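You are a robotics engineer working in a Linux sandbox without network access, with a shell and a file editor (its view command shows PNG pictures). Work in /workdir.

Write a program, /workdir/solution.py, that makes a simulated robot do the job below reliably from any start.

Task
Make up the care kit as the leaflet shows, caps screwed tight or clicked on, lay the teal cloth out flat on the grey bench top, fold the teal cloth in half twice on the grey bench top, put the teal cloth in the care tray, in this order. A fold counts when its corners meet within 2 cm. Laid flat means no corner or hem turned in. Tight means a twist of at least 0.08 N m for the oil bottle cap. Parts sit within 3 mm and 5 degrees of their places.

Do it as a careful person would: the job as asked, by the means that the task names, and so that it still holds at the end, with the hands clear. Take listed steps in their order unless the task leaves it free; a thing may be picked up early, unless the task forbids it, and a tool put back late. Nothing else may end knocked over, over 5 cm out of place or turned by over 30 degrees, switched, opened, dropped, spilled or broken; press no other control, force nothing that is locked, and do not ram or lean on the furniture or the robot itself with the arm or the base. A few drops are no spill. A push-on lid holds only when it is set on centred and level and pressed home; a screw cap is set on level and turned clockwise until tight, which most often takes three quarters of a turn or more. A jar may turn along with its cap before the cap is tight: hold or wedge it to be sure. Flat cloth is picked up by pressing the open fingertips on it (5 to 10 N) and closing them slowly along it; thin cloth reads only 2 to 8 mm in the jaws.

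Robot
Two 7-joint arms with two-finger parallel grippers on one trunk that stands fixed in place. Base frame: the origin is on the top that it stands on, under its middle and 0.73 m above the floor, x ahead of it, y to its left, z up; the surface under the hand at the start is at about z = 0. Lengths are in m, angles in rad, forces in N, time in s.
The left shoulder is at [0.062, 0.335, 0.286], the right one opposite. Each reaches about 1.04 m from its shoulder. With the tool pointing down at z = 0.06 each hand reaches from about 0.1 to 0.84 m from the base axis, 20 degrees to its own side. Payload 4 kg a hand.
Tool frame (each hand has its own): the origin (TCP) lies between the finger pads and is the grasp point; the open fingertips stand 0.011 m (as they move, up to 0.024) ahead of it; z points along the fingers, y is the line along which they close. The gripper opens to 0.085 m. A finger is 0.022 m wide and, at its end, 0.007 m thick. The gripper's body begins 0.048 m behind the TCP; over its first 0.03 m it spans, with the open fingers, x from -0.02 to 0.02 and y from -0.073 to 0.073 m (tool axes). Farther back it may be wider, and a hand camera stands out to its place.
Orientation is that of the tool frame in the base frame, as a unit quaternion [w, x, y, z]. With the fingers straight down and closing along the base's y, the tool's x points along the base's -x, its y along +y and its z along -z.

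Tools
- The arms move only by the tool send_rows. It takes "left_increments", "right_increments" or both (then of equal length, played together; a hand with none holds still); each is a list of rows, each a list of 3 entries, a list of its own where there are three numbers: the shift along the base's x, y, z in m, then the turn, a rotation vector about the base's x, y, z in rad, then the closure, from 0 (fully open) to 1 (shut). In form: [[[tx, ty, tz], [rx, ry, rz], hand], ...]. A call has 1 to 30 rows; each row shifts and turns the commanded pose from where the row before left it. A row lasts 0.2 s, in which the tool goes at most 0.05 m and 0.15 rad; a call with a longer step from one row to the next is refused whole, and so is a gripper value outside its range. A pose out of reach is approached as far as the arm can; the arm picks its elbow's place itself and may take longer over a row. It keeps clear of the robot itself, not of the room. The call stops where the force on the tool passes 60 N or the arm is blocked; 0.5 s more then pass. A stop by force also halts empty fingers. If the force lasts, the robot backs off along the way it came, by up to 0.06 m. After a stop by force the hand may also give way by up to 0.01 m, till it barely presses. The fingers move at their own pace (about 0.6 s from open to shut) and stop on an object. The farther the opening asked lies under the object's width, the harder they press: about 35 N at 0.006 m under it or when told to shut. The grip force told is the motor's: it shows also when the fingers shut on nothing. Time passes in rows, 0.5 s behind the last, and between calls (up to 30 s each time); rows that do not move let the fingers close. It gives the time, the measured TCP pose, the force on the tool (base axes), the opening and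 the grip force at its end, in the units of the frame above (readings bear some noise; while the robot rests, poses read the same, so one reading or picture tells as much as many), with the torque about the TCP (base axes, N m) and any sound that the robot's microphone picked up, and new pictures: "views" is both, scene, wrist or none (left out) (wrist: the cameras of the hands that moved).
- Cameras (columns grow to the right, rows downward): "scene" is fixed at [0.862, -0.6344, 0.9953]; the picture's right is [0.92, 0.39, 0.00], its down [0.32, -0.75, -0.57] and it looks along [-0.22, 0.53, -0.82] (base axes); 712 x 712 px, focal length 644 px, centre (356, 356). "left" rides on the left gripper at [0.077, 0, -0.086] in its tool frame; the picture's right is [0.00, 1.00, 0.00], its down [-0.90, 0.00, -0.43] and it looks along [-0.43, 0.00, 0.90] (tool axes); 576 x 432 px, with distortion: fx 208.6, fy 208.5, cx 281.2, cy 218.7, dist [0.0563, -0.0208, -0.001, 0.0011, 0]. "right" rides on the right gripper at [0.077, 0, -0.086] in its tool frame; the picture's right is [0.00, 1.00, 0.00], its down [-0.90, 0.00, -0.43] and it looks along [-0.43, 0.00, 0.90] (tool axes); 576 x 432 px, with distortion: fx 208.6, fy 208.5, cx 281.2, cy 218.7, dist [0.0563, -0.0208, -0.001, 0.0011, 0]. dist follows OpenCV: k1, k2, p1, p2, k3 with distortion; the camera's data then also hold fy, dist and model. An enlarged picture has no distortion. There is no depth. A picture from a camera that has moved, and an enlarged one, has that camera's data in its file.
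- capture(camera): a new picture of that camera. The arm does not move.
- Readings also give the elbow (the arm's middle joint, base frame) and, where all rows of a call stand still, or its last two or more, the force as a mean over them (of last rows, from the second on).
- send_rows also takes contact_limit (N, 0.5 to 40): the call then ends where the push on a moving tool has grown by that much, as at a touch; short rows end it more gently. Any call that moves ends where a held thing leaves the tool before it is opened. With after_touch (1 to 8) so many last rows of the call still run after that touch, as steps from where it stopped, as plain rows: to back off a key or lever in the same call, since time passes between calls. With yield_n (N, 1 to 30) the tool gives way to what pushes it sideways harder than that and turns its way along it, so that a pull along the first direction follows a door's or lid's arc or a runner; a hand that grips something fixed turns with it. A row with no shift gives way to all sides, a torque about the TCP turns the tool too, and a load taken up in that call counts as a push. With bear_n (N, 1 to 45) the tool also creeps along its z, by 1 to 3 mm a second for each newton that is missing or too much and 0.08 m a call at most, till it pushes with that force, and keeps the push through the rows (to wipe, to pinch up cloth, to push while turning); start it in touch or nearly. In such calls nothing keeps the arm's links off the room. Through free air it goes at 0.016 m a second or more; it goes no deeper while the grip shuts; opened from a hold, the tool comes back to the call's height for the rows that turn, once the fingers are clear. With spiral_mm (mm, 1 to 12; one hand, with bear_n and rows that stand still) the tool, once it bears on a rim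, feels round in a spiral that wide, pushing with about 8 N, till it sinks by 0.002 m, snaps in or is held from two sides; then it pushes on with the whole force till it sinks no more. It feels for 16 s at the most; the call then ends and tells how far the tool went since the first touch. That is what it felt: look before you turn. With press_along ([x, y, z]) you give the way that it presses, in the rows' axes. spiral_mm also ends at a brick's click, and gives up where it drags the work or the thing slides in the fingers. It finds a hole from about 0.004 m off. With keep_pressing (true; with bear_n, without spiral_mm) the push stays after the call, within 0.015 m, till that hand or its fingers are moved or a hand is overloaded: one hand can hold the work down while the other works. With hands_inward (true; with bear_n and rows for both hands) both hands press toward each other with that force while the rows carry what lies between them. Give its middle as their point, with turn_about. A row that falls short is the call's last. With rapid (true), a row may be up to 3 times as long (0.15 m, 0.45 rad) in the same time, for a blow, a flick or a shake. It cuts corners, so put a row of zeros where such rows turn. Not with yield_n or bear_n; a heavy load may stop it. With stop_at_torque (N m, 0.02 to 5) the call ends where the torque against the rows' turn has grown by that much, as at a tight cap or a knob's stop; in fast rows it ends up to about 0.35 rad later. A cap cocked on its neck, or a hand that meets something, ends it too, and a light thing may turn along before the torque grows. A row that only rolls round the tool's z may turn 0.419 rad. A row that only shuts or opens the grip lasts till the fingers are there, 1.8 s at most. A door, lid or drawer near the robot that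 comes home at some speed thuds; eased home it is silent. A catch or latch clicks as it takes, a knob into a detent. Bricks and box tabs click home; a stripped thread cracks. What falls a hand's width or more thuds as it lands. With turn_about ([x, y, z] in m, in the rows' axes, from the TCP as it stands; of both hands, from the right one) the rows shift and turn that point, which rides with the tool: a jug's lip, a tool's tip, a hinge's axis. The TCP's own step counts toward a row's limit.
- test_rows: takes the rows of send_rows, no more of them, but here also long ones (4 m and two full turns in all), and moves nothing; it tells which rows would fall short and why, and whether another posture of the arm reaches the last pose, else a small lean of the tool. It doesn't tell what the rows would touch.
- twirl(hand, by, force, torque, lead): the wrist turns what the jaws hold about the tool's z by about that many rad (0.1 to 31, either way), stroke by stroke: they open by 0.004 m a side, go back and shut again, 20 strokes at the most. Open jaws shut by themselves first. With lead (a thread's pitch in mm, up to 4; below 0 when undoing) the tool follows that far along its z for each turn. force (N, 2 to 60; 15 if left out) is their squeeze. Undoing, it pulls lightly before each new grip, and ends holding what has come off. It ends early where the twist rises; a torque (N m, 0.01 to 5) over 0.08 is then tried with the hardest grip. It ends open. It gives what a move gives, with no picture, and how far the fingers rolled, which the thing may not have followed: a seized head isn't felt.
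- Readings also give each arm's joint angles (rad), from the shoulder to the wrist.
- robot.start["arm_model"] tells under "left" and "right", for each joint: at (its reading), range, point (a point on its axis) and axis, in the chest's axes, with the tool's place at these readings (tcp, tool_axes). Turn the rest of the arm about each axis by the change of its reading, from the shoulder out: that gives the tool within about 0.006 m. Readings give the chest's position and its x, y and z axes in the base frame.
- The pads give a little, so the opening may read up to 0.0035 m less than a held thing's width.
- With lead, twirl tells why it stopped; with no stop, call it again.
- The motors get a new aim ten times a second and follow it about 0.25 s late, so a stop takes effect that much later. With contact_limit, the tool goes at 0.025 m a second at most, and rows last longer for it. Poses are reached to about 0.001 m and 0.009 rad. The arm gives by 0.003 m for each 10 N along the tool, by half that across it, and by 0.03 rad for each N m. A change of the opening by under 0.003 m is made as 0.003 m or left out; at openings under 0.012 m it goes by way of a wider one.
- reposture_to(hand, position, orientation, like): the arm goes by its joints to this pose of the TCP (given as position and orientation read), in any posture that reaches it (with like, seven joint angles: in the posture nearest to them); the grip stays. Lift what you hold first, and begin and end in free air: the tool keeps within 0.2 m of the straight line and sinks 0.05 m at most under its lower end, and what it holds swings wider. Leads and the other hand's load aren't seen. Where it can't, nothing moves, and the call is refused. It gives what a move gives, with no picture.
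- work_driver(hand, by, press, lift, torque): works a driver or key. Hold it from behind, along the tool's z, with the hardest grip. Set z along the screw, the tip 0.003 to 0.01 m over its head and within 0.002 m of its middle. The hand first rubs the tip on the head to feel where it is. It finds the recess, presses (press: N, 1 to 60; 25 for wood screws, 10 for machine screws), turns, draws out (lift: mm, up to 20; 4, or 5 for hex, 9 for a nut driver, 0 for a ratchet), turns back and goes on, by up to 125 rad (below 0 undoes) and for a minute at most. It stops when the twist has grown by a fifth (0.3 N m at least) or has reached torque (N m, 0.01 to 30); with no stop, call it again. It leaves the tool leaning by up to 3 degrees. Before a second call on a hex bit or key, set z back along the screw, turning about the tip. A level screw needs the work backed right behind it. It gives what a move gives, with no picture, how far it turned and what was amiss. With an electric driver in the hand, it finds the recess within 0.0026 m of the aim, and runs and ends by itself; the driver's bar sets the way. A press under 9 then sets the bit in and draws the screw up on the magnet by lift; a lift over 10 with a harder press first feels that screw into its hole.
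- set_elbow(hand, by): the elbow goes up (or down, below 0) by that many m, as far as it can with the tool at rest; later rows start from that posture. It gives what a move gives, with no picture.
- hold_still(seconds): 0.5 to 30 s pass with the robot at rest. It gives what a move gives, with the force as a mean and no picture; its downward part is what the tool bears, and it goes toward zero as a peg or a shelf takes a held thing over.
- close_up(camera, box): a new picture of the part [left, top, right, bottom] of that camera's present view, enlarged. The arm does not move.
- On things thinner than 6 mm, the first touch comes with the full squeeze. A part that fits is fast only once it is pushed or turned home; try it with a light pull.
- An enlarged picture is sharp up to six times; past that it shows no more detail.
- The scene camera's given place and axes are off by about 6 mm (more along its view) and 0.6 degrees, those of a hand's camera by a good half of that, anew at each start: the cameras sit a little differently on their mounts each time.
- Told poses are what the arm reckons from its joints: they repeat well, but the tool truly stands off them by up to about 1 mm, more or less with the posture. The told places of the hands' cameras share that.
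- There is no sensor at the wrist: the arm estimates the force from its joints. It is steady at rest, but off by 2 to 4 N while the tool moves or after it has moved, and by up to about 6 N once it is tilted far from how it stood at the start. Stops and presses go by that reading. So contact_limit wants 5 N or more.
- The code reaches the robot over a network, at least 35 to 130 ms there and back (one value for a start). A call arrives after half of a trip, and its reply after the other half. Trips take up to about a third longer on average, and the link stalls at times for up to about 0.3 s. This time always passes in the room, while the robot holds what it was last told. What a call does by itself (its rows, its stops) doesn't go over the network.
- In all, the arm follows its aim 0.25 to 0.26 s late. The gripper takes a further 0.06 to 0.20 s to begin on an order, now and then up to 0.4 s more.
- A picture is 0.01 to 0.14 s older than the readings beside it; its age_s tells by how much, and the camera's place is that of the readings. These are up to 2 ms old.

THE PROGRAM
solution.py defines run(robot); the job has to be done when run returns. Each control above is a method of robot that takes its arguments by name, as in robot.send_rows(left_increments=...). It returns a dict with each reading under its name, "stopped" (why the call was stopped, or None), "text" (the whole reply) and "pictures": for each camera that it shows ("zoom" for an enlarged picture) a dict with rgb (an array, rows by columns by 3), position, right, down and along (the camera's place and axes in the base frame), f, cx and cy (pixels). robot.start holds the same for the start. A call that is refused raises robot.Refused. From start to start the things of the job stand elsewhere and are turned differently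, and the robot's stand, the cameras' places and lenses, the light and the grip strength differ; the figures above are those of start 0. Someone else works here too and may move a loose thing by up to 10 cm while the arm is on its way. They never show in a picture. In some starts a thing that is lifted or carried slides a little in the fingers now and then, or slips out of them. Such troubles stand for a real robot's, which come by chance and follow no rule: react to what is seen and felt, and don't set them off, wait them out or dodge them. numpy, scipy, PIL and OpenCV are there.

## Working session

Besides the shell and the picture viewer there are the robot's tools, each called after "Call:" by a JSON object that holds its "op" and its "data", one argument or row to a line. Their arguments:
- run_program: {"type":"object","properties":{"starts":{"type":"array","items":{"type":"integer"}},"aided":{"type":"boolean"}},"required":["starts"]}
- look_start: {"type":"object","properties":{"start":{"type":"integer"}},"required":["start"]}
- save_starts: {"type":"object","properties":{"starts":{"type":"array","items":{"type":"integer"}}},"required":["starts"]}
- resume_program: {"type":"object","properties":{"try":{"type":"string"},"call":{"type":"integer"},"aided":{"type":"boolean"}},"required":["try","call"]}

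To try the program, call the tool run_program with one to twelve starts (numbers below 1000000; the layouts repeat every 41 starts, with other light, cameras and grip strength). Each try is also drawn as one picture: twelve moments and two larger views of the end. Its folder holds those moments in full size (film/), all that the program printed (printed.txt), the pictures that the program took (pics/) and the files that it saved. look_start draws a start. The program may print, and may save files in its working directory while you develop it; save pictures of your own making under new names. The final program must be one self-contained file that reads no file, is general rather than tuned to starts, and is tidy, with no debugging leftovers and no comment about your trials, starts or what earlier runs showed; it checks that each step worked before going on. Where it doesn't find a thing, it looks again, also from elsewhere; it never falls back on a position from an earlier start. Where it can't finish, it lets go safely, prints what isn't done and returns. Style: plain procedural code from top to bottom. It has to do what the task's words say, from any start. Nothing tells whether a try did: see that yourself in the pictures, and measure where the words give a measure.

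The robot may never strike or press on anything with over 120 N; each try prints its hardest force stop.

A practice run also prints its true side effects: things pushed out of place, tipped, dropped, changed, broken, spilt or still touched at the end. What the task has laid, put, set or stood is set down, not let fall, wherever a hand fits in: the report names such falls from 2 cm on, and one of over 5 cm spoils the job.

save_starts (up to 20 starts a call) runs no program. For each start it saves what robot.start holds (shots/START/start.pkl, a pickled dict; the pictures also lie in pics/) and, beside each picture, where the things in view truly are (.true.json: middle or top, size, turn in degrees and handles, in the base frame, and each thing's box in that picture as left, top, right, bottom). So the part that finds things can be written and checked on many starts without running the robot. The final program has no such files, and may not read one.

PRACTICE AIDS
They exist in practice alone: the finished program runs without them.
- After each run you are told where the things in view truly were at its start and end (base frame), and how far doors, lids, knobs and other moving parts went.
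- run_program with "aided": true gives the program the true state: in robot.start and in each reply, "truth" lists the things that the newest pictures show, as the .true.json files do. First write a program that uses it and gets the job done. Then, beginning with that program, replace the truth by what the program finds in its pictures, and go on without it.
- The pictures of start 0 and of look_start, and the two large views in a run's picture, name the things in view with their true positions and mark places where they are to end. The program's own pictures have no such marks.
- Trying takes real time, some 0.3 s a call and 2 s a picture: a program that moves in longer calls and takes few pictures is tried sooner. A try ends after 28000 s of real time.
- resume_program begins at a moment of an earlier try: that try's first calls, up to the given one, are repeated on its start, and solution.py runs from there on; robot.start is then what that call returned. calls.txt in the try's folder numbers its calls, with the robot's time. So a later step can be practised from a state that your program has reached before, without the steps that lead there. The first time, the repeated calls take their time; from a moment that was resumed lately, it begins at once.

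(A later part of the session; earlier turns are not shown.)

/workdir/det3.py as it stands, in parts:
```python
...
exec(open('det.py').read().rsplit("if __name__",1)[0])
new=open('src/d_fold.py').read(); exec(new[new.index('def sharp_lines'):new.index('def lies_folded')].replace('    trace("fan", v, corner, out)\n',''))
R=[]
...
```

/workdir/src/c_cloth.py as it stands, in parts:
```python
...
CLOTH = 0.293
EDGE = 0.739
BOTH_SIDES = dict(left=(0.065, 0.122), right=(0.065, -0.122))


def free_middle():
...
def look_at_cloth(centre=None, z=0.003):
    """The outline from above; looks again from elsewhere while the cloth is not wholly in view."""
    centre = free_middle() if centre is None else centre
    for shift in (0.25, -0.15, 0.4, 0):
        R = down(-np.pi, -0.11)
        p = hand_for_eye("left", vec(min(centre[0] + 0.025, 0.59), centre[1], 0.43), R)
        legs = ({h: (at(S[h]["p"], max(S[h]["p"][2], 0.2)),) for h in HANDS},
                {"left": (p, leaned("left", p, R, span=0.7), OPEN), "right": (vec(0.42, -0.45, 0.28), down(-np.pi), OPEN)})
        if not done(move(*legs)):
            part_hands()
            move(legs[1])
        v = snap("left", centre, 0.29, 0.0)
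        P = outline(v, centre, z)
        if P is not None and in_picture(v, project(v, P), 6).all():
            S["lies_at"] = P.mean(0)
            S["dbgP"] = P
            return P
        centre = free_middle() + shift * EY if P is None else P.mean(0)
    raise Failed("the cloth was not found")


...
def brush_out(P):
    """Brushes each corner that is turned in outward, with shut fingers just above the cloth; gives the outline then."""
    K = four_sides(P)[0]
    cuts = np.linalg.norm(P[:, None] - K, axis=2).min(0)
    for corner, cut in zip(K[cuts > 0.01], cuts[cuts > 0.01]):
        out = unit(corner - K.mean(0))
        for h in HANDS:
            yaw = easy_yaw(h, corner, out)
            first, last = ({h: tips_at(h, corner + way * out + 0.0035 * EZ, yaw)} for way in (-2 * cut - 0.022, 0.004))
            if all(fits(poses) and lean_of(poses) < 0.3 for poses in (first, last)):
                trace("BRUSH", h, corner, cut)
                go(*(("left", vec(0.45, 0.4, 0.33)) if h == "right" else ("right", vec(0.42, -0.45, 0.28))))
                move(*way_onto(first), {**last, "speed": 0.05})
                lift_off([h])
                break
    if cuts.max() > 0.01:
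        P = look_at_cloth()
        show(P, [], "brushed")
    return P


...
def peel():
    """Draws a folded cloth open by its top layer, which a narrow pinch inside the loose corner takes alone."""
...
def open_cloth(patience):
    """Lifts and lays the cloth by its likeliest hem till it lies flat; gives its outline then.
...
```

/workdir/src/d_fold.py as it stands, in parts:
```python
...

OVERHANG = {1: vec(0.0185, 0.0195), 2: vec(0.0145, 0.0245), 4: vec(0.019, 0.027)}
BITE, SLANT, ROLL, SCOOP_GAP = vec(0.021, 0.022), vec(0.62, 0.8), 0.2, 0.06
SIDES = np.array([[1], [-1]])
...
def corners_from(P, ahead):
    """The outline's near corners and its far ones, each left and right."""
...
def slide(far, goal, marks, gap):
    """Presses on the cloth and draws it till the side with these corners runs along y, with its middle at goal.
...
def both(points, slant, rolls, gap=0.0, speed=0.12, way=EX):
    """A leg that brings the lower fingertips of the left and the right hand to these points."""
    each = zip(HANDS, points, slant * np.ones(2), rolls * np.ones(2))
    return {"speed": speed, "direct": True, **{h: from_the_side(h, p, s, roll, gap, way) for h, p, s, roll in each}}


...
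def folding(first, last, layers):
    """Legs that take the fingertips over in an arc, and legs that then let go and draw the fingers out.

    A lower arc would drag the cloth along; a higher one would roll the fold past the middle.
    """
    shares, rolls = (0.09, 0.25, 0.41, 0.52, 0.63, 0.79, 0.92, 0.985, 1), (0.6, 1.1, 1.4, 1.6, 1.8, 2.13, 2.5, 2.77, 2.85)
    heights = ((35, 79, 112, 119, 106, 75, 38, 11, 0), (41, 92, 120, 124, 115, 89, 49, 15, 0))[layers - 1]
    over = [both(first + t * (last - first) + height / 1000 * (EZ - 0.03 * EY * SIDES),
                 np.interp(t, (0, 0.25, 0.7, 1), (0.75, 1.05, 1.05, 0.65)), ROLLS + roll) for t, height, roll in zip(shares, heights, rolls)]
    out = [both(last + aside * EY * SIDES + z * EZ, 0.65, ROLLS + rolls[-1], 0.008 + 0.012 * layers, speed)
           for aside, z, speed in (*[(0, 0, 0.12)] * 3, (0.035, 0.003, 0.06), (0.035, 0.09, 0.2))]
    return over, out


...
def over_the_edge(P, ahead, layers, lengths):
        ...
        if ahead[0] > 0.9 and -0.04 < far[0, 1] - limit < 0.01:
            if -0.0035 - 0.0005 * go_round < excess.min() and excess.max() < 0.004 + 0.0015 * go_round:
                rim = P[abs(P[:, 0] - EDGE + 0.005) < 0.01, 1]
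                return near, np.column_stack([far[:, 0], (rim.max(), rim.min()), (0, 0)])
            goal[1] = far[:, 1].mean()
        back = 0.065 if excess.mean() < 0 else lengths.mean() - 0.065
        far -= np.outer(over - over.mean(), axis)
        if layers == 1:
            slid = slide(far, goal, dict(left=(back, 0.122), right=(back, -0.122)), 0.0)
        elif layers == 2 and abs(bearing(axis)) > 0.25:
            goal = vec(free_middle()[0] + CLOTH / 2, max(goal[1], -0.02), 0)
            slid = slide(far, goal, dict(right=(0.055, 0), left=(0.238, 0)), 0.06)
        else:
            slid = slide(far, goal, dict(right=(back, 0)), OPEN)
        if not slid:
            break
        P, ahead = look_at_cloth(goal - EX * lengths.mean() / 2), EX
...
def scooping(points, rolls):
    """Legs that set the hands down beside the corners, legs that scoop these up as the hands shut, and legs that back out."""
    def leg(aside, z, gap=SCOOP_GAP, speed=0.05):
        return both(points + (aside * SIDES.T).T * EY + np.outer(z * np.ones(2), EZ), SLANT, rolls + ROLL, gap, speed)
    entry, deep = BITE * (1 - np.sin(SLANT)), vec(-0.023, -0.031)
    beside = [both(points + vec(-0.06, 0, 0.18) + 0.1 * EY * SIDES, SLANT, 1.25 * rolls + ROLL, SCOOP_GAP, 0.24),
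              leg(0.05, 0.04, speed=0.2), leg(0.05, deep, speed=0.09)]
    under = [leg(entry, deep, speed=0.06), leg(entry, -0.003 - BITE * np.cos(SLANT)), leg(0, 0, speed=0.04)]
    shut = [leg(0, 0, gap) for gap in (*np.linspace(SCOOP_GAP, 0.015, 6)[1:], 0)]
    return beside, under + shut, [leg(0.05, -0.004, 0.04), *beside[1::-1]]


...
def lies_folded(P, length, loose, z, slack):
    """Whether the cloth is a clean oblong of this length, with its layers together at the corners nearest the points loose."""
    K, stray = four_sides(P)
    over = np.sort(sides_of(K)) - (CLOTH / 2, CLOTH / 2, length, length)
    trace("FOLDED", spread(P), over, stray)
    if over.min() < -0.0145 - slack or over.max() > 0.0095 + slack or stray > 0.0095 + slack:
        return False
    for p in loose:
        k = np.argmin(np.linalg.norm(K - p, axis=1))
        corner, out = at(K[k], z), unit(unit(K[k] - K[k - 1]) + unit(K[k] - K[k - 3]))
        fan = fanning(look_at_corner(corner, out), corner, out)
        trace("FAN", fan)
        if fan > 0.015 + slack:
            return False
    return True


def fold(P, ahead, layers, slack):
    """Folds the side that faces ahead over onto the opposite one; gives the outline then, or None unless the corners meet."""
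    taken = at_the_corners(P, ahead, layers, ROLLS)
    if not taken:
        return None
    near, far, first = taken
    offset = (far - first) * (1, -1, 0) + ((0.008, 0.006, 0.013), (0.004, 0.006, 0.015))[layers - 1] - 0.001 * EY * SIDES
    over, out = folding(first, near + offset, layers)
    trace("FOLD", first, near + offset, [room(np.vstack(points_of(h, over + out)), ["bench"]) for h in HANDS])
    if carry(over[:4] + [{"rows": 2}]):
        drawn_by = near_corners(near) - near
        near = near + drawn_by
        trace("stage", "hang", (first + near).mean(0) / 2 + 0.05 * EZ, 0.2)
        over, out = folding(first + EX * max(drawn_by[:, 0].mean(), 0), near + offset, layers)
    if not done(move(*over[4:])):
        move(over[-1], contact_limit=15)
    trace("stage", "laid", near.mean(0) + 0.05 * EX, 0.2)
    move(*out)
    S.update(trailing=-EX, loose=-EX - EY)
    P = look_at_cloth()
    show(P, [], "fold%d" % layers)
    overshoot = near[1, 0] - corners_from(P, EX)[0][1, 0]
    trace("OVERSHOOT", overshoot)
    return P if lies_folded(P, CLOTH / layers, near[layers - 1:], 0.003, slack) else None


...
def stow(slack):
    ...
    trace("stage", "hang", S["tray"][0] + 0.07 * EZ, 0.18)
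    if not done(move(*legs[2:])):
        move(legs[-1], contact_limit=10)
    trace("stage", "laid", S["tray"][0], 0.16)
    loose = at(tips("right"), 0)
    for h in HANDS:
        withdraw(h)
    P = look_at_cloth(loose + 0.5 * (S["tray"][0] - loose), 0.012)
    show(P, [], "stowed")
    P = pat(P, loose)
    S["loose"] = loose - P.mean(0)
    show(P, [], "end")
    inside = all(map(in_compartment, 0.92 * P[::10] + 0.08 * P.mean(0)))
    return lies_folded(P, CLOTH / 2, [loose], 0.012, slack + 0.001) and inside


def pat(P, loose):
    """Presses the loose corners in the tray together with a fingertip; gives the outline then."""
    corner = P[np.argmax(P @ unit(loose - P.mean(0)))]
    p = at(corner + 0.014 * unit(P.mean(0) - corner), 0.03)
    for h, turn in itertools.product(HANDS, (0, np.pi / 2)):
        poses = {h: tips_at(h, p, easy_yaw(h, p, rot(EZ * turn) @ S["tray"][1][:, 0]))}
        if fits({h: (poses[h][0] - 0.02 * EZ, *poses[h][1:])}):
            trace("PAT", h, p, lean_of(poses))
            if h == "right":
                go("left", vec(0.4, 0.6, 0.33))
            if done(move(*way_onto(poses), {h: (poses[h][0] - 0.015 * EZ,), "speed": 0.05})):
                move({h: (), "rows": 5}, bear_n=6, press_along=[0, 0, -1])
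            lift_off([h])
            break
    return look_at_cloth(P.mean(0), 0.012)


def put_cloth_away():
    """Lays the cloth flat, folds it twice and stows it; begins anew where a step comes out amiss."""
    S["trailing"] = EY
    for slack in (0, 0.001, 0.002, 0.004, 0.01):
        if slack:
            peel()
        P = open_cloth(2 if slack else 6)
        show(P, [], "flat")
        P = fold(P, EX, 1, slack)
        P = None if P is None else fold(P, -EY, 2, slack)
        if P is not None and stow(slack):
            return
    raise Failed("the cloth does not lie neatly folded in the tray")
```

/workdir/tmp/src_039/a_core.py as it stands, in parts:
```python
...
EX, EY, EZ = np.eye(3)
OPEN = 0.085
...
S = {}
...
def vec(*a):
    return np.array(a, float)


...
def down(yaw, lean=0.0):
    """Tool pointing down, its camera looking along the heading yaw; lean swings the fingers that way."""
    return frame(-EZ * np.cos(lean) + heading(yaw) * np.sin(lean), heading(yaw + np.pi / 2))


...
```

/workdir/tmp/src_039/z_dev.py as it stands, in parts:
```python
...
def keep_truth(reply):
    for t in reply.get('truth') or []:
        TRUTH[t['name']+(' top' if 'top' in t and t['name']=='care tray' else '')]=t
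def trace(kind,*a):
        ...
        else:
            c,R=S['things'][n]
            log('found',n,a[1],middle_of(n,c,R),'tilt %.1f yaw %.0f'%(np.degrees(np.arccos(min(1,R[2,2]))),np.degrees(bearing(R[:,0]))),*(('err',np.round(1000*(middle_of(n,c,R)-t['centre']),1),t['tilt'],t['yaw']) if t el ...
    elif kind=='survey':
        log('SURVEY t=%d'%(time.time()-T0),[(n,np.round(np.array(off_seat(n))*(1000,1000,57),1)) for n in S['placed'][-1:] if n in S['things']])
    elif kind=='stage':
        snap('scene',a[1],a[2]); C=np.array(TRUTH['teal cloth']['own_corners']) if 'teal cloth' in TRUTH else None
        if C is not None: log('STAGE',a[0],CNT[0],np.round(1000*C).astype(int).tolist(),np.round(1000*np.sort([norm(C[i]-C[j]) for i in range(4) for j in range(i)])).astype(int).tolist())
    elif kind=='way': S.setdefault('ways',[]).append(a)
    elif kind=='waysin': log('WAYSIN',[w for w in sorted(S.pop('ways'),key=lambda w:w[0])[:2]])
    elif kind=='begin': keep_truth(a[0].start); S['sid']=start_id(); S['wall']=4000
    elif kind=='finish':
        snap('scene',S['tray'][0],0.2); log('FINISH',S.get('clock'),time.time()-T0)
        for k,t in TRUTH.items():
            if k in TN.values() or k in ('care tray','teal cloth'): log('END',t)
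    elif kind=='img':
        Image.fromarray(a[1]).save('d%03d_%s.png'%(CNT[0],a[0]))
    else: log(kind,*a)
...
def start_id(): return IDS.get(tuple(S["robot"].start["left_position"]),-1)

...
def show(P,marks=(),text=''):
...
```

```bash
cd /workdir && python3 - <<'EOF'
s=open('src/d_fold.py').read()
def rep(a,b):
    global s
    assert s.count(a)==1,(s.count(a),a)
    s=s.replace(a,b)
rep("{1: vec(0.0185, 0.0195)","{1: vec(0.0165, 0.019)")
rep("""    heights = ((35, 79, 112, 119, 106, 75, 38, 11, 0), (41, 92, 120, 124, 115, 89, 49, 15, 0))[layers - 1]
    over = [both(first + t * (last - first) + height / 1000 * (EZ - 0.03 * EY * SIDES),
""","""    low, high = vec(35, 79, 112, 119, 106, 75, 38, 11, 0) / 1000, vec(41, 92, 120, 124, 115, 89, 49, 15, 0) / 1000
    heights = zip(0.45 * low + 0.55 * high, low) if layers == 1 else zip(high, high)
    over = [both(first + t * (last - first) + np.vstack(height) * (EZ - 0.03 * EY * SIDES),
""")
rep("""    def leg(aside, z, gap=SCOOP_GAP, speed=0.05):
        return both(points + (aside * SIDES.T).T * EY + np.outer(z * np.ones(2), EZ), SLANT, rolls + ROLL, gap, speed)
    entry, deep = BITE * (1 - np.sin(SLANT)), vec(-0.023, -0.031)
""","""    def leg(aside, z, gap=SCOOP_GAP, speed=0.05, off_edge=0):
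        shifts = np.column_stack([off_edge * vec(1, 0), aside * vec(1, -1), z * vec(1, 1)])
        return both(points + shifts, SLANT, rolls + ROLL, gap, speed)
    entry = BITE * (1 - np.sin(SLANT))
""")
rep("leg(0.05, 0.04, speed=0.2), leg(0.05, deep, speed=0.09)]","leg(0.05, 0.04, speed=0.2), leg(0.05, -0.031, speed=0.09, off_edge=0.003)]")
rep("under = [leg(entry, deep, speed=0.06), leg","under = [leg(entry, -0.031, speed=0.06, off_edge=0.003), leg")
rep("(0.004, 0.006, 0.015))","(0.0065, 0.0025, 0.015))")
rep("""    overshoot = near[1, 0] - corners_from(P, EX)[0][1, 0]
    trace("OVERSHOOT", overshoot)
""","")
rep("""    show(P, [], "stowed")
    P = pat(P, loose)
""","")
a=s.index("def pat("); b=s.index("def put_cloth_away")
s=s[:a]+s[b:]
rep("""    for slack in (0, 0.001, 0.002, 0.004, 0.01):
        if slack:
            peel()
        P = open_cloth(2 if slack else 6)
""","""    for attempt, slack in enumerate((0, 0, 0.001, 0.002, 0.003, 0.005)):
        if attempt:
            peel()
        P = open_cloth(2 if attempt else 6)
""")
rep("over.min() < -0.0145 - slack","over.min() < -0.017 - slack")
rep("""    return lies_folded(P, CLOTH / 2, [loose], 0.012, slack + 0.001) and inside""","""    return inside and lies_folded(P, CLOTH / 2, [loose], 0.012, slack + 0.001)""")
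open('src/d_fold.py','w').write(s)

s=open('src/c_cloth.py').read()
rep("BOTH_SIDES = dict(left=(0.065, 0.122), right=(0.065, -0.122))\n","BOTH_SIDES = dict(left=(0.065, 0.122), right=(0.065, -0.122))\nRIGHT_REST = vec(0.42, -0.45, 0.28), down(-np.pi)\n")
rep('"right": (vec(0.42, -0.45, 0.28), down(-np.pi), OPEN)})','"right": (*RIGHT_REST, OPEN)})')
rep('("right", vec(0.42, -0.45, 0.28))','("right", RIGHT_REST[0])')
open('src/c_cloth.py','w').write(s)
s=open('src/d_fold.py').read()
rep("slid = slide(far, goal, dict(left=(back, 0.122), right=(back, -0.122)), 0.0)","slid = slide(far, goal, dict(left=(back, 0.122), right=(back, -0.122)), 0.0)")
s=open('src/z_dev.py').read()
rep("    elif kind=='way':","""    elif kind=='fan':
        v,corner,out=a; C=np.array(TRUTH['teal cloth']['own_corners']) if 'teal cloth' in TRUTH else None
        with open('fans.txt','a') as f: f.write(repr(dict(id=v['id'],corner=corner.tolist(),out=out.tolist()))+'\\n')
    elif kind=='way':""")
rep("elif kind=='begin': keep_truth(a[0].start); S['sid']=start_id(); S['wall']=4000","elif kind=='begin': keep_truth(a[0].start); S['sid']=start_id(); S['wall']=2700")
open('src/z_dev.py','w').write(s)
EOF
cat src/b_things.py src/bb_kit.py
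```

```text
# ---------------------------------------------------------------- the things and where they are

OIL, SOAP, TIN, OIL_CAP, SOAP_CAP, LID = NAMES = (
    "oil bottle", "soap bottle", "tin", "oil bottle cap", "soap bottle cap", "tin lid")
PIECES = {
    OIL: [rings((0, 0.1), (1.2, 2.8), (4, 4), (81, 4), (83.7, 2.8), (84.9, 0.1), square=16.9),
          rings((84.9, 17.7), (93.2, 10.7)), rings((93.2, 10.7), (105.2, 10.7))],
    SOAP: [rings((0, 17), (1, 18), (72.4, 18), (79.3, 16.1)), rings((79.3, 8), (88.4, 8), (92.4, 4.1))],
    TIN: [rings((0, 26.4), (0.7, 27.1), (26.3, 27.1), (27, 26.4)), rings((40.2, 24))],
    OIL_CAP: [rings((0, 14.35), (16.1, 14.35), (16.7, 13.8))],
    SOAP_CAP: [rings((0, 13), (18.1, 13), (18.8, 12.3))],
    LID: [rings((0, 27.2), (12.8, 27.2), (13.4, 26.7))]}
HEIGHT = {name: pieces[-1][:, 2].max() for name, pieces in PIECES.items()}
RADIUS = {name: pieces[0][:, 0].max() for name, pieces in PIECES.items()}
POCKET = {OIL: vec(-0.06416, 0.09705, 0.006), SOAP: vec(-0.00506, 0.09705, 0.006), TIN: vec(0.05798, 0.09705, 0.006)}
CLOSES = {OIL_CAP: OIL, SOAP_CAP: SOAP, LID: TIN}
LABEL = {OIL: (0.04, 0.55, -1, 0.25), SOAP: (0.063, 1.3, -1, -0.22), TIN: (0.018, 1.17, 1, 0.6)}
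SUNK = {OIL_CAP: 0.013, SOAP_CAP: 0.013, LID: 0.0105}
RIM = 0.0244
GOODS = vec(0.55, 0.42, 0)


def tray_lines():
    """Points on the tray's upper edges: place, direction, the way that the face under it looks, that face's height."""
    lines = []
    straight = [((-97, -135), (97, -135), 30, 30), ((91, -129.4), (-91, -129.4), 30, 24),
                ((97, 135), (-97, 135), 24.4, 24), ((-91, 59.2), (91, 59.2), 24.4, 18),
                ((98.9, -133), (98.9, 56), 30, 30), ((93.3, 56), (93.3, -127), 30, 24),
                ((-98.9, 56), (-98.9, -133), 30, 30), ((-93.3, -127), (-93.3, 56), 30, 24),
                ((98.9, 63), (98.9, 133), 24.4, 24), ((-98.9, 133), (-98.9, 63), 24.4, 24)]
    for name, radius, count in ((OIL, 30.68, 4), (SOAP, 18.7, 40), (TIN, 27.7, 60)):
        corners = [1000 * POCKET[name] + radius * heading(-(k + 0.5) * 2 * np.pi / count) for k in range(count + 1)]
        straight += [(a, b, 24.4, 18) for a, b in zip(corners, corners[1:])]
    for a, b, z, depth in straight:
        a, b = at(a, z) / 1000, at(b, z) / 1000
        n = round(norm(b - a) / 0.003)
        lines += [np.r_[a + (b - a) * (k + 0.5) / n, unit(b - a), np.cross(unit(b - a), EZ), depth / 1000] for k in range(n)]
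    return np.array(lines)


def block(xs, ys, zs):
    return np.array([(x, y, z) for x in xs for y in ys for z in zs]) / 1000


TRAY_LINES = tray_lines()
TRAY_PIECES = [block((-99, 99), (-135, 59), (0, 30)), block((-99, 99), (59, 135), (0, 24.4))]


def unhidden(points, v, things):
    """Which points lie clear of these things' outlines in the picture."""
    keep, uv = np.ones(len(points), bool), project(v, points)
    for name, (c, R) in things.items():
        if (c - v["p"]) @ v["R"][:, 2] > 0.02:
            keep &= ~covered(uv, hull_in(v, c + np.vstack(PIECES[name]) @ R.T), 3)
    return keep


def tray_edges(c, R, v):
    P = c + TRAY_LINES[:, :3] @ R.T
    uv = project(v, P)
    way = project(v, P + 0.001 * TRAY_LINES[:, 3:6] @ R.T) - uv
    normals = way[:, ::-1] * (1, -1) / (np.linalg.norm(way, axis=1)[:, None] + 1e-9)
    face_shows = ((v["p"] - P) * (TRAY_LINES[:, 6:9] @ R.T)).sum(1) > 0
    face_width = abs(((project(v, P - TRAY_LINES[:, 9:] * EZ) - uv) * normals).sum(1))
    keep = (~face_shows | (face_width > 5)) & unhidden(P, v, S["things"])
    return TRAY_LINES[keep, :3], normals[keep]


def edges_of(name, above=-1.0):
    """A part's outline, less what lies under the height above or behind a nearer part.

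    Of the tin it is that of the wax, and of the lid, once it is up by the wax, that of its top.
    """
    def edges(c, R, v):
        pieces = [rings((13.2, 26.9))] if name == LID and c[2] > 0.028 else PIECES[name][name == TIN:]
        P, normals = silhouette(pieces, c, R, v)
        world = c + P @ R.T
        far = norm(middle_of(name, c, R) - v["p"])
        nearer = {n: pose for n, pose in S["things"].items() if n != name and norm(middle_of(n, *pose) - v["p"]) < far}
        keep = (world[:, 2] > above) & unhidden(world, v, nearer)
        return P[keep], normals[keep]
    return edges


def middle_of(name, c, R):
    return c + R[:, 2] * HEIGHT[name] / 2


def set_white(views):
    """Takes the commonest colour on the bench as this camera's grey."""
    plans = [plan_view(v, vec(0.55, v["p"][1], 0), 0.17, pitch=0.004, image=smooth(v) + 2) for v in views]
    colours = np.vstack([flat[seen] for flat, seen in plans])
    warmth = np.log(colours[:, 0] / colours[:, 2])
    counts, bounds = np.histogram(warmth, 200, (-1, 1))
    common = bounds[np.argmax(ndimage.gaussian_filter1d(counts * 1.0, 1.5))] + 0.005
    S[views[0]["camera"]]["white"] = np.median(colours[abs(warmth - common) < 0.04], 0)


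def tinted(v, name):
    """Where the picture shows the colour of a thing."""
    if "tints" not in v:
        r, light, b = np.moveaxis(np.log((smooth(v) + 2) / S[v["camera"]]["white"]), -1, 0)
        red, blue = r - light, b - light
        around = cv2.medianBlur(np.ascontiguousarray(v["rgb"][..., 1]), int(0.1 * min(v["f"], 1200)) * 2 + 1)
        amber = red > np.minimum(0.11 - 0.55 * np.minimum(blue, 0), 0.44)
        yellow = (blue < -0.1 - 1.7 * red) & (blue < -0.35) & (red > 0.03) & (red < 0.32)
        gold = yellow & (blue < -0.9 + 0.5 * np.maximum(light - 0.4, 0))
        v["tints"] = {
            OIL: amber, TIN: yellow & ~gold & (light > 0), LID: yellow,
            SOAP: (abs(red) < 0.06) & (abs(blue + 0.02) < 0.07) & (smooth(v)[..., 1] > 1.17 * around) & (light > 0.12),
            OIL_CAP: (red < -0.17) & (blue < -0.13) & (blue < 0.35 * red), SOAP_CAP: (blue > 0.3) & (red < -0.15),
            "tray": (red > 0.1) & (blue < -0.15) & ~amber & ~yellow,
            "board": (red < -0.09) & (red > -0.27) & (blue > 0.08) & (blue < 0.26),
            "cloth": (red < -0.24) & (abs(blue) < 0.26) & (blue > 0.35 * red) & (blue < -0.4 * red) & (light > -2.3)}
    return v["tints"][name].astype(np.float32)


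def rectangle(views, name, z):
    """The middle of the largest patch of a colour at the height z, and the heading of its long sides."""
    plans = [plan_view(v, vec(0.55, 0.35, 0), 0.42, z, 0.002, tinted(v, name)) for v in views]
    share = sum(flat for flat, _ in plans) / np.maximum(sum(seen * 1.0 for _, seen in plans), 1)
    mask = cv2.morphologyEx((share > 0.55).astype(np.uint8), cv2.MORPH_OPEN, np.ones((3, 3), np.uint8))
    mask[:100], mask[310:] = 0, 0
    mask = cv2.morphologyEx(mask, cv2.MORPH_CLOSE, np.ones((9, 9), np.uint8))
    contours, _ = cv2.findContours(mask, cv2.RETR_EXTERNAL, cv2.CHAIN_APPROX_NONE)
    if not contours:
        return None
    middle, (a, b), angle = cv2.minAreaRect(np.ascontiguousarray(max(contours, key=cv2.contourArea)[..., ::-1]))
    return vec(0.131, -0.069, 0) + 0.002 * at(middle, 0), np.radians(angle + 90 * (b > a))


def fit_tray(c, R, views, mount=None):
    return fit(tray_edges, c, R, views, (0.004, 0.003, 0.002, 0.002, 0.001, 0.0005), (0.02, 0.02, 0.001, 1e-4, 1e-4, 0.1), mount=mount)


def keep_tray(c, R, seen, mount, camera="left"):
    """Takes a fit of the tray as its place if enough of its edges were seen."""
    trace("TRAY", c, bearing(R[:, 0]), seen, mount)
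    if seen > 0.5:
        S["tray"] = c, rot(EZ * bearing(R[:, 0]))
        S["things"].update({name: seat_of(name) for name in S["placed"]})
        if mount is not None:
            S[camera]["mount"] = mount
    return seen > 0.5


def find_tray(views, mount=None):
    """Fits the tray's outline to its colour, then its edges; with mount, the camera's place on the hand too."""
    rough = rectangle(views, "tray", 0.025)
    if rough is None:
        return False
    tries = []
    for k in range(4):
        c, R, _, moved = fit(lambda c, R, v: silhouette(TRAY_PIECES, c, R, v), rough[0], rot(EZ * (rough[1] + k * np.pi / 2)), views,
                             (0.02, 0.012, 0.006, 0.004), (0.02, 0.02, 0.001, 1e-4, 1e-4, 0.1), lambda v: 30 * tinted(v, "tray"), mount)
        tries.append(fit_tray(at(c, 0), R, views, moved))
    return keep_tray(*max(tries, key=lambda t: t[2]))


def seat_of(name):
    """The pose of a part in its place."""
    c, R = S["tray"]
    base = CLOSES.get(name, name)
    return c + R @ POCKET[base] + EZ * (HEIGHT[base] - SUNK[name] if name in CLOSES else 0), R


def likely_places(views, name, count):
    """The places where the views agree best on a patch of the part's colour."""
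    middle = min(0.38, np.mean([v["p"][1] for v in views]))
    points = np.stack(np.meshgrid(np.arange(0.345, 0.765, 0.005), np.arange(-0.38, 0.38, 0.005) + middle,
                                  np.arange(0.01, 0.125, 0.008), indexing="ij"), -1).reshape(-1, 3)
    votes, voters = np.zeros(len(points)), np.zeros(len(points))
    for v in views:
        mask = tinted(v, name)
        for other, (c, R) in S["things"].items():
            if other != name:
                cv2.fillConvexPoly(mask, hull_in(v, c + np.vstack(PIECES[other]) @ R.T)[1].round().astype(np.int32), 0)
        size = 0.5 * RADIUS[name] * v["f"] / (v["p"][2] - 0.03)
        uv = project(v, points)
        inside = in_picture(v, uv) & ((points - v["p"]) @ v["R"][:, 2] > 0.05)
        column, row = uv[inside].round().astype(int).T
        votes[inside] += np.sqrt(np.maximum(cv2.GaussianBlur(mask, (0, 0), size), 0))[row, column]
        voters += inside
    votes, places = votes / np.maximum(voters, len(views) - 0.5), []
    while len(places) < count and votes.max() > 0.3:
        places.append(points[votes.argmax()])
        votes[np.linalg.norm((points - places[-1]) * (1, 1, 0.4), axis=1) < 0.035] = 0
    return places


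def yellowness(v):
    return 60 * (smooth(v) / S[v["camera"]]["white"]) @ vec(1, 0, -1).astype(np.float32)


def colour_fit(name, c, R, views):
    """How much more of the part's colour lies just inside its outline than just outside."""
    gains = []
    for v in views:
        P, normals = edges_of(name)(c, R, v)
        uv = project(v, c + P @ R.T)
        keep = in_picture(v, uv)
        if keep.sum() > 5:
            across = np.array([-0.002, 0.002])[:, None] * v["f"] / norm(c - v["p"])
            gains.append(sample(tinted(v, name), uv[keep, None] + across * normals[keep, None]) @ (1, -1))
    return float(np.concatenate(gains).mean()) if gains else 0.0


def fit_part(name, c, R, views, reaches, loose=(0.01, 0.01, 0.01, 0.3, 0.3, 0.4), above=-1.0):
    """Gives the fitted pose and its merit: over 1 for a clear fit, under 0.6 for a false one."""
    loose = [*loose[:5], loose[5] if name == OIL else 1e-4]
    c, R, seen, _ = fit(edges_of(name, above), c, R, views, reaches, loose, yellowness if name == TIN else smooth)
    return c, R, seen + 0.5 * colour_fit(name, c, R, views)


def in_compartment(p):
    q = (p - S["tray"][0]) @ S["tray"][1]
    return abs(q[0]) < 0.093 and -0.129 < q[1] < 0.059


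def settled(name, c, R, views):
    """A part that stands all but upright on the bench, the board or the tray's floor stands just so."""
    floor = S["tray"][0][2] + (0.006 if in_compartment(c) else 0.008 * (c[2] > 0.004))
    if R[2, 2] < np.cos(0.085) or abs(c[2] - floor) > 0.002:
        return c, R
    c = at(middle_of(name, c, R), floor)
    return fit_part(name, c, frame(EZ, R[:, 1]), views, (0.002, 0.001, 0.001), (0.01, 0.01, 1e-4, 1e-3, 1e-3, 0.4))[:2]


def colours_on(name, points, normals, v):
    """The logarithms of the colours at points of a part's surface, and how squarely each is seen."""
    facing = ((v["p"] - points) * normals).sum(1) / np.linalg.norm(v["p"] - points, axis=1)
    uv = project(v, points)
    others = {n: pose for n, pose in S["things"].items() if n != name and norm(middle_of(n, *pose) - v["p"]) < norm(points[0] - v["p"])}
    colours = np.log((sample(smooth(v), uv[None])[0] + 2) / S[v["camera"]]["white"])
    return colours, np.maximum(facing - 0.05, 0) * in_picture(v, uv) * unhidden(points, v, others)


def right_way_round(name, c, R, views):
    """Turns a part's own frame so that a label faces along its -y and a cap's dark, open end along its -z."""
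    turns = np.arange(120) * np.pi / 60
    around = np.array([heading(a) for a in turns])
    if name in CLOSES:
        evidence = 0.0
        for v in views:
            for end in (1, -1):
                face = middle_of(name, c, R) + end * R[:, 2] * HEIGHT[name] / 2
                ring, weight = colours_on(name, face + 0.85 * RADIUS[name] * around @ R.T, end * R[:, 2], v)
                core, _ = colours_on(name, face + 0.3 * RADIUS[name] * around @ R.T, end * R[:, 2], v)
                evidence += end * weight.mean() * (np.median(ring.max(1)) - np.median(core.max(1)) - 0.2)
        trace("MOUTH", name, evidence)
        return (c + R[:, 2] * HEIGHT[name], R * (1, -1, -1)) if evidence > 0.02 else (c, R)
    height, half, sign, warmth = LABEL[name]
    normals = around.round() * (abs(around) > 0.71) if name == OIL else around
    surface = RADIUS[name] * around / (abs(around).max(1)[:, None] if name == OIL else 1) + height * EZ
    votes = np.zeros(len(turns))
    for v in views:
        rounds = [colours_on(name, c + (surface + z * EZ) @ R.T, normals @ R.T, v) for z in np.arange(-3, 4) * 0.002]
        votes += rounds[3][1] * np.clip(np.max([sign * (colours @ (1, 0, -1) - warmth) for colours, _ in rounds], 0) / 0.12, -1, 1)
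    choices = turns[::30] if name == OIL else turns
    apart = abs(wrap(turns - choices[:, None]))
    label = choices[np.argmax(((apart < half) | (name == OIL) & (apart > np.pi - half)) @ votes)]
    return c, R @ rot(EZ * (label + np.pi / 2))


def search_for(name, views):
    """Tries the part standing, leaning and lying at the places of its colour; gives the best fit."""
    tilts = (0.8, np.pi / 2) if name in (OIL, SOAP) else (np.pi / 2,)
    stances = [rot(EZ * yaw) for yaw in (0, 0.5, 1)] + [rot(EZ * a) @ rot(EY * tilt) for tilt in tilts for a in np.arange(12) * np.pi / 6]
    shows = HEIGHT[name] * {OIL: 0.5, SOAP: 0.6, TIN: 1.0}.get(name, 0.7)
    best = (None, None, 0.0)
    for place in likely_places(views, name, 3):
        tries = []
        for R in stances:
            c = place - shows * R[:, 2]
            c = c - EZ * ((c + PIECES[name][0] @ R.T)[:, 2].min() - 0.004) * (place[2] < shows + 0.04)
            if name != SOAP:
                c, R, _, _ = fit(edges_of(name), c, R, views, (0.016, 0.01, 0.006),
                                 [0.015] * 3 + [0.05, 0.05, 0.4 if name == OIL else 1e-4], lambda v: 30 * tinted(v, name))
            tries.append(fit_part(name, c, R, views, (0.012, 0.008, 0.005, 0.003) if name == SOAP else (0.003,)))
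        for c, R, _ in sorted(tries, key=lambda t: -t[2])[:4]:
            for slide in (0, -0.012, 0.012, -0.024, 0.024) if name in (OIL, SOAP) else (0,):
                found = fit_part(name, c + slide * R[:, 2], R, views, (0.006, 0.004, 0.003, 0.002, 0.001))
< truncated lines 285-442 >
...["board"] = board[0], rot(EZ * board[1])
            missing = [name for name in (LID, OIL_CAP, SOAP_CAP, OIL, TIN, SOAP) if name != S["held"]]
        for name in missing:
            capped = any(CLOSES.get(cap) == name and off_seat(cap)[0] < 0.015 for cap in S["things"])
            if not (capped and name in S["placed"]):
                find_part(name, views)
        missing = [name for name in missing if name not in S["things"]]
        if not missing:
            break
    trace("survey")
    if missing:
        raise Failed("not found: " + ", ".join(missing))
    S["placed"] = [name for name in S["placed"] if is_home(name)]


def follow(name):
    """Looks whether a loose part is still where it was, and takes its place anew from close by."""
    c, R = S["things"][name]
    v = snap("left", middle_of(name, c, R), 0.5 * np.hypot(HEIGHT[name], 2 * RADIUS[name]) + 0.012)
    upright = R[2, 2] > 0.9999
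    loose = (0.004, 0.004, 1e-4, 1e-3, 1e-3, 0.1) if upright else (0.001, 0.001, 0.001, 0.01, 0.01, 0.02)
    c1, R1, merit = fit_part(name, c, R, [v], (0.004, 0.003, 0.002, 0.001, 0.001), loose)
    trace("FOLLOW", name, merit, 1000 * (c1 - c), np.degrees(rotvec(R1 @ R.T)))
    S["things"][name] = c1, R1
    return merit > 0.7


# ---------------------------------------------------------------- making up the kit

def grasp_on(name, side, lean, low, short):
    """The tool's pose in a part's own frame."""
    R = down(side, lean)
    hold = low + BITE_OF[name] * np.cos(lean) + 0.011 * abs(np.sin(lean))
    bite = BITE_OF[name]
    if abs(lean) > 1:
        hold, bite = (low - 0.008 if name in (OIL, SOAP) else HEIGHT[name] / 2), 0.007
    return hold * EZ - (reach_of_tips(2 * RADIUS[name]) - bite + short) * R[:, 2], R


def tool_for(c, R):
    """The tool's pose that brings the part in the hand to the pose c, R."""
    axes = R @ S["grip"][1].T
    return c - axes @ S["grip"][0], axes


def ways_to_set(name, grasp, aside, before=()):
    """Poses for a part held in this grasp, on its seat or aside in the tray's compartment, the easiest first."""
    points, ways = grasp[0] + hand_points(2 * RADIUS[name] + 0.008) @ grasp[1].T, []
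    stance = np.eye(3)
    if aside and grasp[1][2, 2] > -0.6:
        up = -unit(grasp[1][:, 2] * (1, 1, 0))
        stance = np.array([-EZ, np.cross(up, -EZ), up])
    for yaw in np.arange(0, 2 * np.pi, np.pi / 2 if name == OIL and not aside else np.pi / 12):
        c, R = seat_of(name)[0], S["tray"][1] @ rot(EZ * yaw) @ stance
        if aside:
            c = S["tray"][0] + S["tray"][1] @ vec(0, -0.04, 0.006) - at(R[:, 2], 0) * HEIGHT[name] / 2
            c = c + EZ * RADIUS[name] * (R[2, 2] < 0.5)
        p, axes = c + R @ grasp[0], R @ grasp[1]
        clear = room(c + points @ R.T, (name, "tray", CLOSES.get(name)))
        most, turns = roll_along("left", [*before, (p, axes)])
        cost = 3 * strain("left", p + 0.035 * EZ, axes) + 300 * max(0, 0.012 - clear) + 0.06 * sum(turns) + 2 * max(0, most - 2.6)
        if aside:
            cost += 2 + (R[2, 2] < 0.5) * (5 + 3 * strain("left", c + 0.04 * (EZ + R[:, 2]), frame(-R[:, 2] - EZ, np.cross(R[:, 2], EZ))))
        elif name in CLOSES:
            cost += 0.5 * (axes[:, 1] @ S["tray"][1][:, 0]) ** 2 + 20 * max(0, 0.9 + axes[2, 2])
        else:
            cost += 0.9 * min(1, 3 * abs(np.sin(yaw) if name == OIL else wrap(yaw)))
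        ways.append((cost, c, R))
    return sorted(ways, key=lambda way: way[0])


def ways_to_take(name):
    """Grasps that keep clear of all else, each with its cost and the opening to come in with."""
    c, R = S["things"][name]
    width, ways = 2 * RADIUS[name], []
    mine = [name, CLOSES.get(name)] if off_seat(name)[0] < 0.02 else [name]
    sides = np.arange(4) * np.pi / 2 if name == OIL else bearing(np.cross(R[2], EZ)) + np.arange(24) * np.pi / 12
    lows = (LOW[name], LOW[name] - 0.02) if name in (OIL, SOAP) else (LOW[name],)
    leans = np.radians([0, 12, -12, 24, -24, 36, -36, 48, -48, 90, -90, 132, -132])
    for lean, side, low in itertools.product(leans, sides, lows):
        axes = R @ down(side, lean)
        tilt = np.arccos(min(-axes[2, 2], 1))
        if tilt > 0.96 or (low < LOW[name] and abs(lean) < 0.8):
            continue
        for short, slack in ((0, 0.02), (0, 0.009), (0.003, 0.02), (0.003, 0.009)):
            grasp = grasp_on(name, side, lean, low, short)
            p = c + R @ grasp[0]
            points = p + np.vstack([hand_points(width + slack), hand_points(width)[:60]]) @ axes.T
            clear = min(room(points, (*mine, "bench", "board")), room(points - 0.04 * axes[:, 2], mine), room(points, mine) + 0.004)
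            if clear > 0.001:
                cost = min(lean ** 2 + 1.2 * abs(lean), 1.7) + 0.7 * tilt ** 2 + 0.7 * axes[2, 1] ** 2 + 150 * short + 20 * (LOW[name] - low)
                cost += 3 * strain("left", p - 0.06 * axes[:, 2], axes) + 500 * max(0, 0.006 - clear) + 20 * max(0, 0.02 - clear)
                ways.append((cost + 20 * (0.02 - slack), grasp, width + slack))
            if clear > 0.005:
                break
    return sorted(ways, key=lambda way: way[0])


def plan_grasp(name):
    """The grasp and opening that suit both taking a part and setting it down; and whether it has to go aside first."""
    c, R = S["things"][name]
    plans = []
    for cost, grasp, gap in ways_to_take(name):
        if len(plans) > 8 and cost > min(plan[0] for plan in plans):
            break
        pose = c + R @ grasp[0], R @ grasp[1]
        for aside in (False, True) if grasp[1][2, 2] < -0.6 else (True,):
            futile = aside and in_compartment(c) and abs(R[2, 2] - (grasp[1][2, 2] < -0.6)) < 0.05
            plans.append((cost + 4 * futile + ways_to_set(name, grasp, aside, [pose])[0][0], grasp, gap, aside, pose))
    for cost, grasp, gap, aside, (p, axes) in sorted(plans, key=lambda plan: plan[0])[:8]:
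        if reachable({"left": (p - 0.06 * axes[:, 2], axes)}, {"left": (p,)}):
            trace("PLAN", name, cost, np.degrees(np.arccos(-grasp[1][2, 2])), gap, aside, axes[:, 2], np.degrees(yaw_of(axes)))
            return grasp, gap, aside
    raise Failed("there is no way to take the " + name)


def holding(name):
    return abs(S["left"]["gap"] - 2 * RADIUS[name] + 0.002) < 0.005


def let_go(name, by=0.075):
    """Opens the left hand a little and draws it back along its fingers."""
    go("left", gap=2 * RADIUS[name] + 0.01)
    go("left", S["left"]["p"] - by * S["left"]["R"][:, 2], speed=0.15)
    S["held"] = None


def take(name, grasp, gap):
    depth = ((np.vstack(PIECES[name]) - grasp[0]) @ -grasp[1][:, 2]).max()
    for back in (depth + 0.085, depth + 0.04, 0):
        c, R = S["things"][name]
        axes = R @ grasp[1]
        p = c + R @ grasp[0] - back * axes[:, 2]
        if back > depth + 0.05:
            arrived = travel(p, leaned("left", p, axes), gap)
        else:
            arrived = done(go("left", p, axes, speed=0.15 if back else 0.1))
        if not arrived or (back and not follow(name)):
            go("left", S["left"]["p"] - 0.05 * S["left"]["R"][:, 2])
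            return False
    go("left", gap=0.0)
    trace("GRIP", name, S["left"]["gap"], S["left"]["force"])
    if not holding(name):
        let_go(name)
        return False
    p, axes = S["left"]["p"], S["left"]["R"]
    own = frame(axes.T @ R[:, 2] * (1, 0, 1), grasp[1][1])
    height = (p - c) @ R[:, 2]
    S["grip"] = axes.T @ (c + R[:, 2] * height - p) * (1, 0, 1) - own[:, 2] * height, own
    S["held"] = name
    del S["things"][name]
    return True


def in_hand():
    return S["left"]["p"] + S["left"]["R"] @ S["grip"][0], S["left"]["R"] @ S["grip"][1]


def check_grip(name):
    """Looks how the part sits in the fingers, and tells whether it was seen. Only a clear slide changes more than its sideways place."""
    c, R = in_hand()
    v = snap("left", middle_of(name, c, R), 0.5 * np.hypot(HEIGHT[name], 2 * RADIUS[name]) + 0.012)
    across = abs(R.T @ S["left"]["R"][:, 1]) * (1, 1, 0)
    fine = (0.003, 0.002, 0.001, 0.0007)
    near = fit_part(name, c, R, [v], (0.004, *fine), (0.003, 0.003, 0.0003, 1e-5, 1e-5, 0.005))
    loose = (*(0.008 - 0.006 * across), *(0.005 + 0.15 * across))
    free = max((fit_part(name, c - drop * EZ, R, [v], (0.006, 0.004, *fine), loose) for drop in (0, 0.006, 0.012)), key=lambda t: t[2])
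    shift = norm(middle_of(name, *free[:2]) - middle_of(name, *near[:2]))
    tilt = HEIGHT[name] * norm(free[1][:, 2] - R[:, 2])
    slid = free[2] > near[2] + 0.2 and max(shift, tilt) > 0.003
    trace("INHAND", name, near[2], 1000 * (near[0] - c), free[2], 1000 * (free[0] - c), np.degrees(rotvec(free[1] @ R.T)), slid)
    c, R, _ = free if slid else near
    trace("img", "hand", drawn(v, name, c, R))
    S["grip"] = S["left"]["R"].T @ (c - S["left"]["p"]), S["left"]["R"].T @ R
    return max(near[2], free[2]) > 0.35


def steer(c, R):
    """Brings the part in the hand to a pose, making up for what the arm falls short by."""
    p, axes = tool_for(c, R)
    left = S["left"]
    go("left", left["aim"] + p - left["p"], axes @ left["R"].T @ left["aim_R"], speed=0.1)


def best_way(name, aside):
    return ways_to_set(name, (-S["grip"][1].T @ S["grip"][0], S["grip"][1].T), aside)[0][1:]


def set_aside(name):
    """Sets the part in the hand down in the tray's compartment, from where it can be taken anew."""
    c, R = best_way(name, True)
    if travel(*tool_for(c + 0.035 * EZ, R)):
        go("left", S["left"]["aim"] - 0.045 * EZ, contact_limit=6)
    S["things"][name] = in_hand()
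    let_go(name)


def push_down(force, rows=8, **options):
    """Pushes straight down with a force for a while, and eases off again."""
    move({"left": (), "rows": rows}, bear_n=force, press_along=[0, 0, -1], **options)
    go("left", S["left"]["p"] + EZ * 0.00025 * max(S["left"]["force"][2], 0))
    resync("left")


def clicked():
    return "snap" in S["heard"] or "click" in S["heard"]


def set_in(name):
    """Carries the part in the hand to its place and lowers it till it bears; tells whether it went in."""
    own = S["tray"][1].T @ best_way(name, False)[1]
    depth = SUNK.get(name, RIM - 0.006)

    def above(height):
        return seat_of(name)[0] + EZ * (depth + height), S["tray"][1] @ own

    def went_in():
        trace("DEPTH", name, 1000 * (in_hand()[0] - seat_of(name)[0]))
        return in_hand()[0][2] - seat_of(name)[0][2] < BEARS_AT[name] or clicked()

    if not (travel(*tool_for(*above(0.018))) and holding(name) and check_grip(name)):
        return False
    S["things"][name] = in_hand()
    v = snap("left", at(seat_of(name)[0], RIM), 0.11, 0.0)
    seen = keep_tray(*fit(tray_edges, *S["tray"], [v], (0.004, 0.003, 0.002, 0.001, 0.0007), (0.005, 0.005, 0.0003, 1e-4, 1e-4, 0.03)))
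    del S["things"][name]
    if not seen:
        survey()
        return False
    for height in (0.005, 0.003):
        steer(*above(height))
    trace("AIM", 1000 * (in_hand()[0] - above(height)[0]), np.degrees(rotvec(in_hand()[1] @ above(0)[1].T)))
    S["heard"] = ""
    go("left", S["left"]["aim"] - EZ * (depth + 0.006), contact_limit=8)
    if holding(name) and not went_in():
        push_down(10, 2, spiral_mm=2.5)
    if holding(name) and not went_in():
        go("left", S["left"]["p"] + 0.02 * EZ, speed=0.1)
        return False
    return holding(name)


def press_home(name):
    """Presses a cap that sits on its container home with the shut fingertips."""
    top = seat_of(name)[0] + EZ * (HEIGHT[name] + reach_of_tips(0))
    if not travel(top + 0.015 * EZ, down(yaw_of(S["left"]["R"])), 0.0):
        return False
    S["heard"] = ""
    go("left", top - 0.004 * EZ, contact_limit=6)
    for force in (20, 36):
        if not clicked():
            push_down(force)
    height = S["left"]["p"][2] - top[2]
    trace("PRESS", name, clicked(), 1000 * height)
    go("left", S["left"]["p"] + 0.04 * EZ)
    return clicked() or height < 0.001


def screw_tight():
    """Takes the oil bottle's cap from straight above and turns it till the twist rises."""
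    cap = middle_of(OIL_CAP, *S["things"][OIL_CAP])
    p = cap + EZ * (grasp_on(OIL_CAP, 0, 0, LOW[OIL_CAP], 0)[0][2] - HEIGHT[OIL_CAP] / 2)
    R, gap = down(yaw_of(S["left"]["R"])), 2 * RADIUS[OIL_CAP] + 0.01
    if norm(S["left"]["p"] - p) > 0.03 and not travel(p + 0.04 * EZ, R, gap):
        return False
    go("left", p, R, gap, speed=0.1)
    to_go = 2 * np.pi * off_seat(OIL_CAP)[1] / 0.003
    for by in (float(np.clip(to_go, 1.5, 11.5)), 1.5, 1.5, 1.5, 1.5, 1.5):
        reply = note(S["robot"].twirl(hand="left", by=by, force=20, torque=0.13, lead=3))
        resync("left")
        S["left"]["grip"] = closure(S["left"]["gap"])
        trace("TWIRL", reply["fingers rolled"], reply["stopped"], S["left"]["p"])
        if reply["stopped"]:
            break
    let_go(OIL_CAP)
    return "twist" in (reply["stopped"] or "")


def put_in_place(name):
    """One go at a part; tells whether it felt as it should."""
    beside, above, lean = off_seat(name)
    if name in CLOSES and beside < 0.003 and above < BEARS_AT[name] and lean < 0.14:
        return screw_tight() if name == OIL_CAP else press_home(name)
    grasp, gap, aside = plan_grasp(name)
    if not take(name, grasp, gap):
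        return False
    if aside or not any(holding(name) and set_in(name) for _ in range(3)):
        set_aside(name) if holding(name) else let_go(name)
        return False
    S["things"][name] = in_hand()
    if name == OIL_CAP:
        S["things"][name] = at(seat_of(name)[0], min(in_hand()[0][2], seat_of(name)[0][2] + 0.006)), seat_of(name)[1]
        go("left", gap=2 * RADIUS[name] + 0.01)
        return screw_tight()
    if name in CLOSES and not clicked():
        push_down(17)
    let_go(name)
    return name not in CLOSES or clicked() or press_home(name)


def by_joints(h):
    """Takes an arm by its joints to an easy posture on its own side."""
    x, y, z, w = Rotation.from_matrix(down(-np.pi)).as_quat()
    try:
        note(S["robot"].reposture_to(hand=h, position=[0.5, 0.42 * SIDE_OF[h], 0.33], orientation=[w, x, y, z],
                                     like=[0.4, 0.4, 0.5, 1.5, -0.2, 1.3, 0.3]))
    except S["robot"].Refused as refusal:
        trace("REFUSED", str(refusal))
    resync(h)


def ready_arms():
    move({h: (at(S[h]["p"], 0.33), None, OPEN) for h in HANDS}, {"right": (vec(0.45, -0.22, 0.33), down(-np.pi / 2))})
    if abs(S["left"]["q"][0] - 0.5) > 0.8 or S["left"]["q"][6] > 0:
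        by_joints("left")


def make_kit():
    """Stands the containers in their pockets and closes them; each part counts once it is both felt and seen home."""
    calibrate_left()
    for _ in range(24):
        survey()
        todo = [name for name in (TIN, OIL, SOAP, OIL_CAP, SOAP_CAP, LID) if name not in S["placed"]]
        if not todo:
            return
        if put_in_place(todo[0]):
            S["placed"].append(todo[0])
    raise Failed("not in place: " + ", ".join(todo))
```

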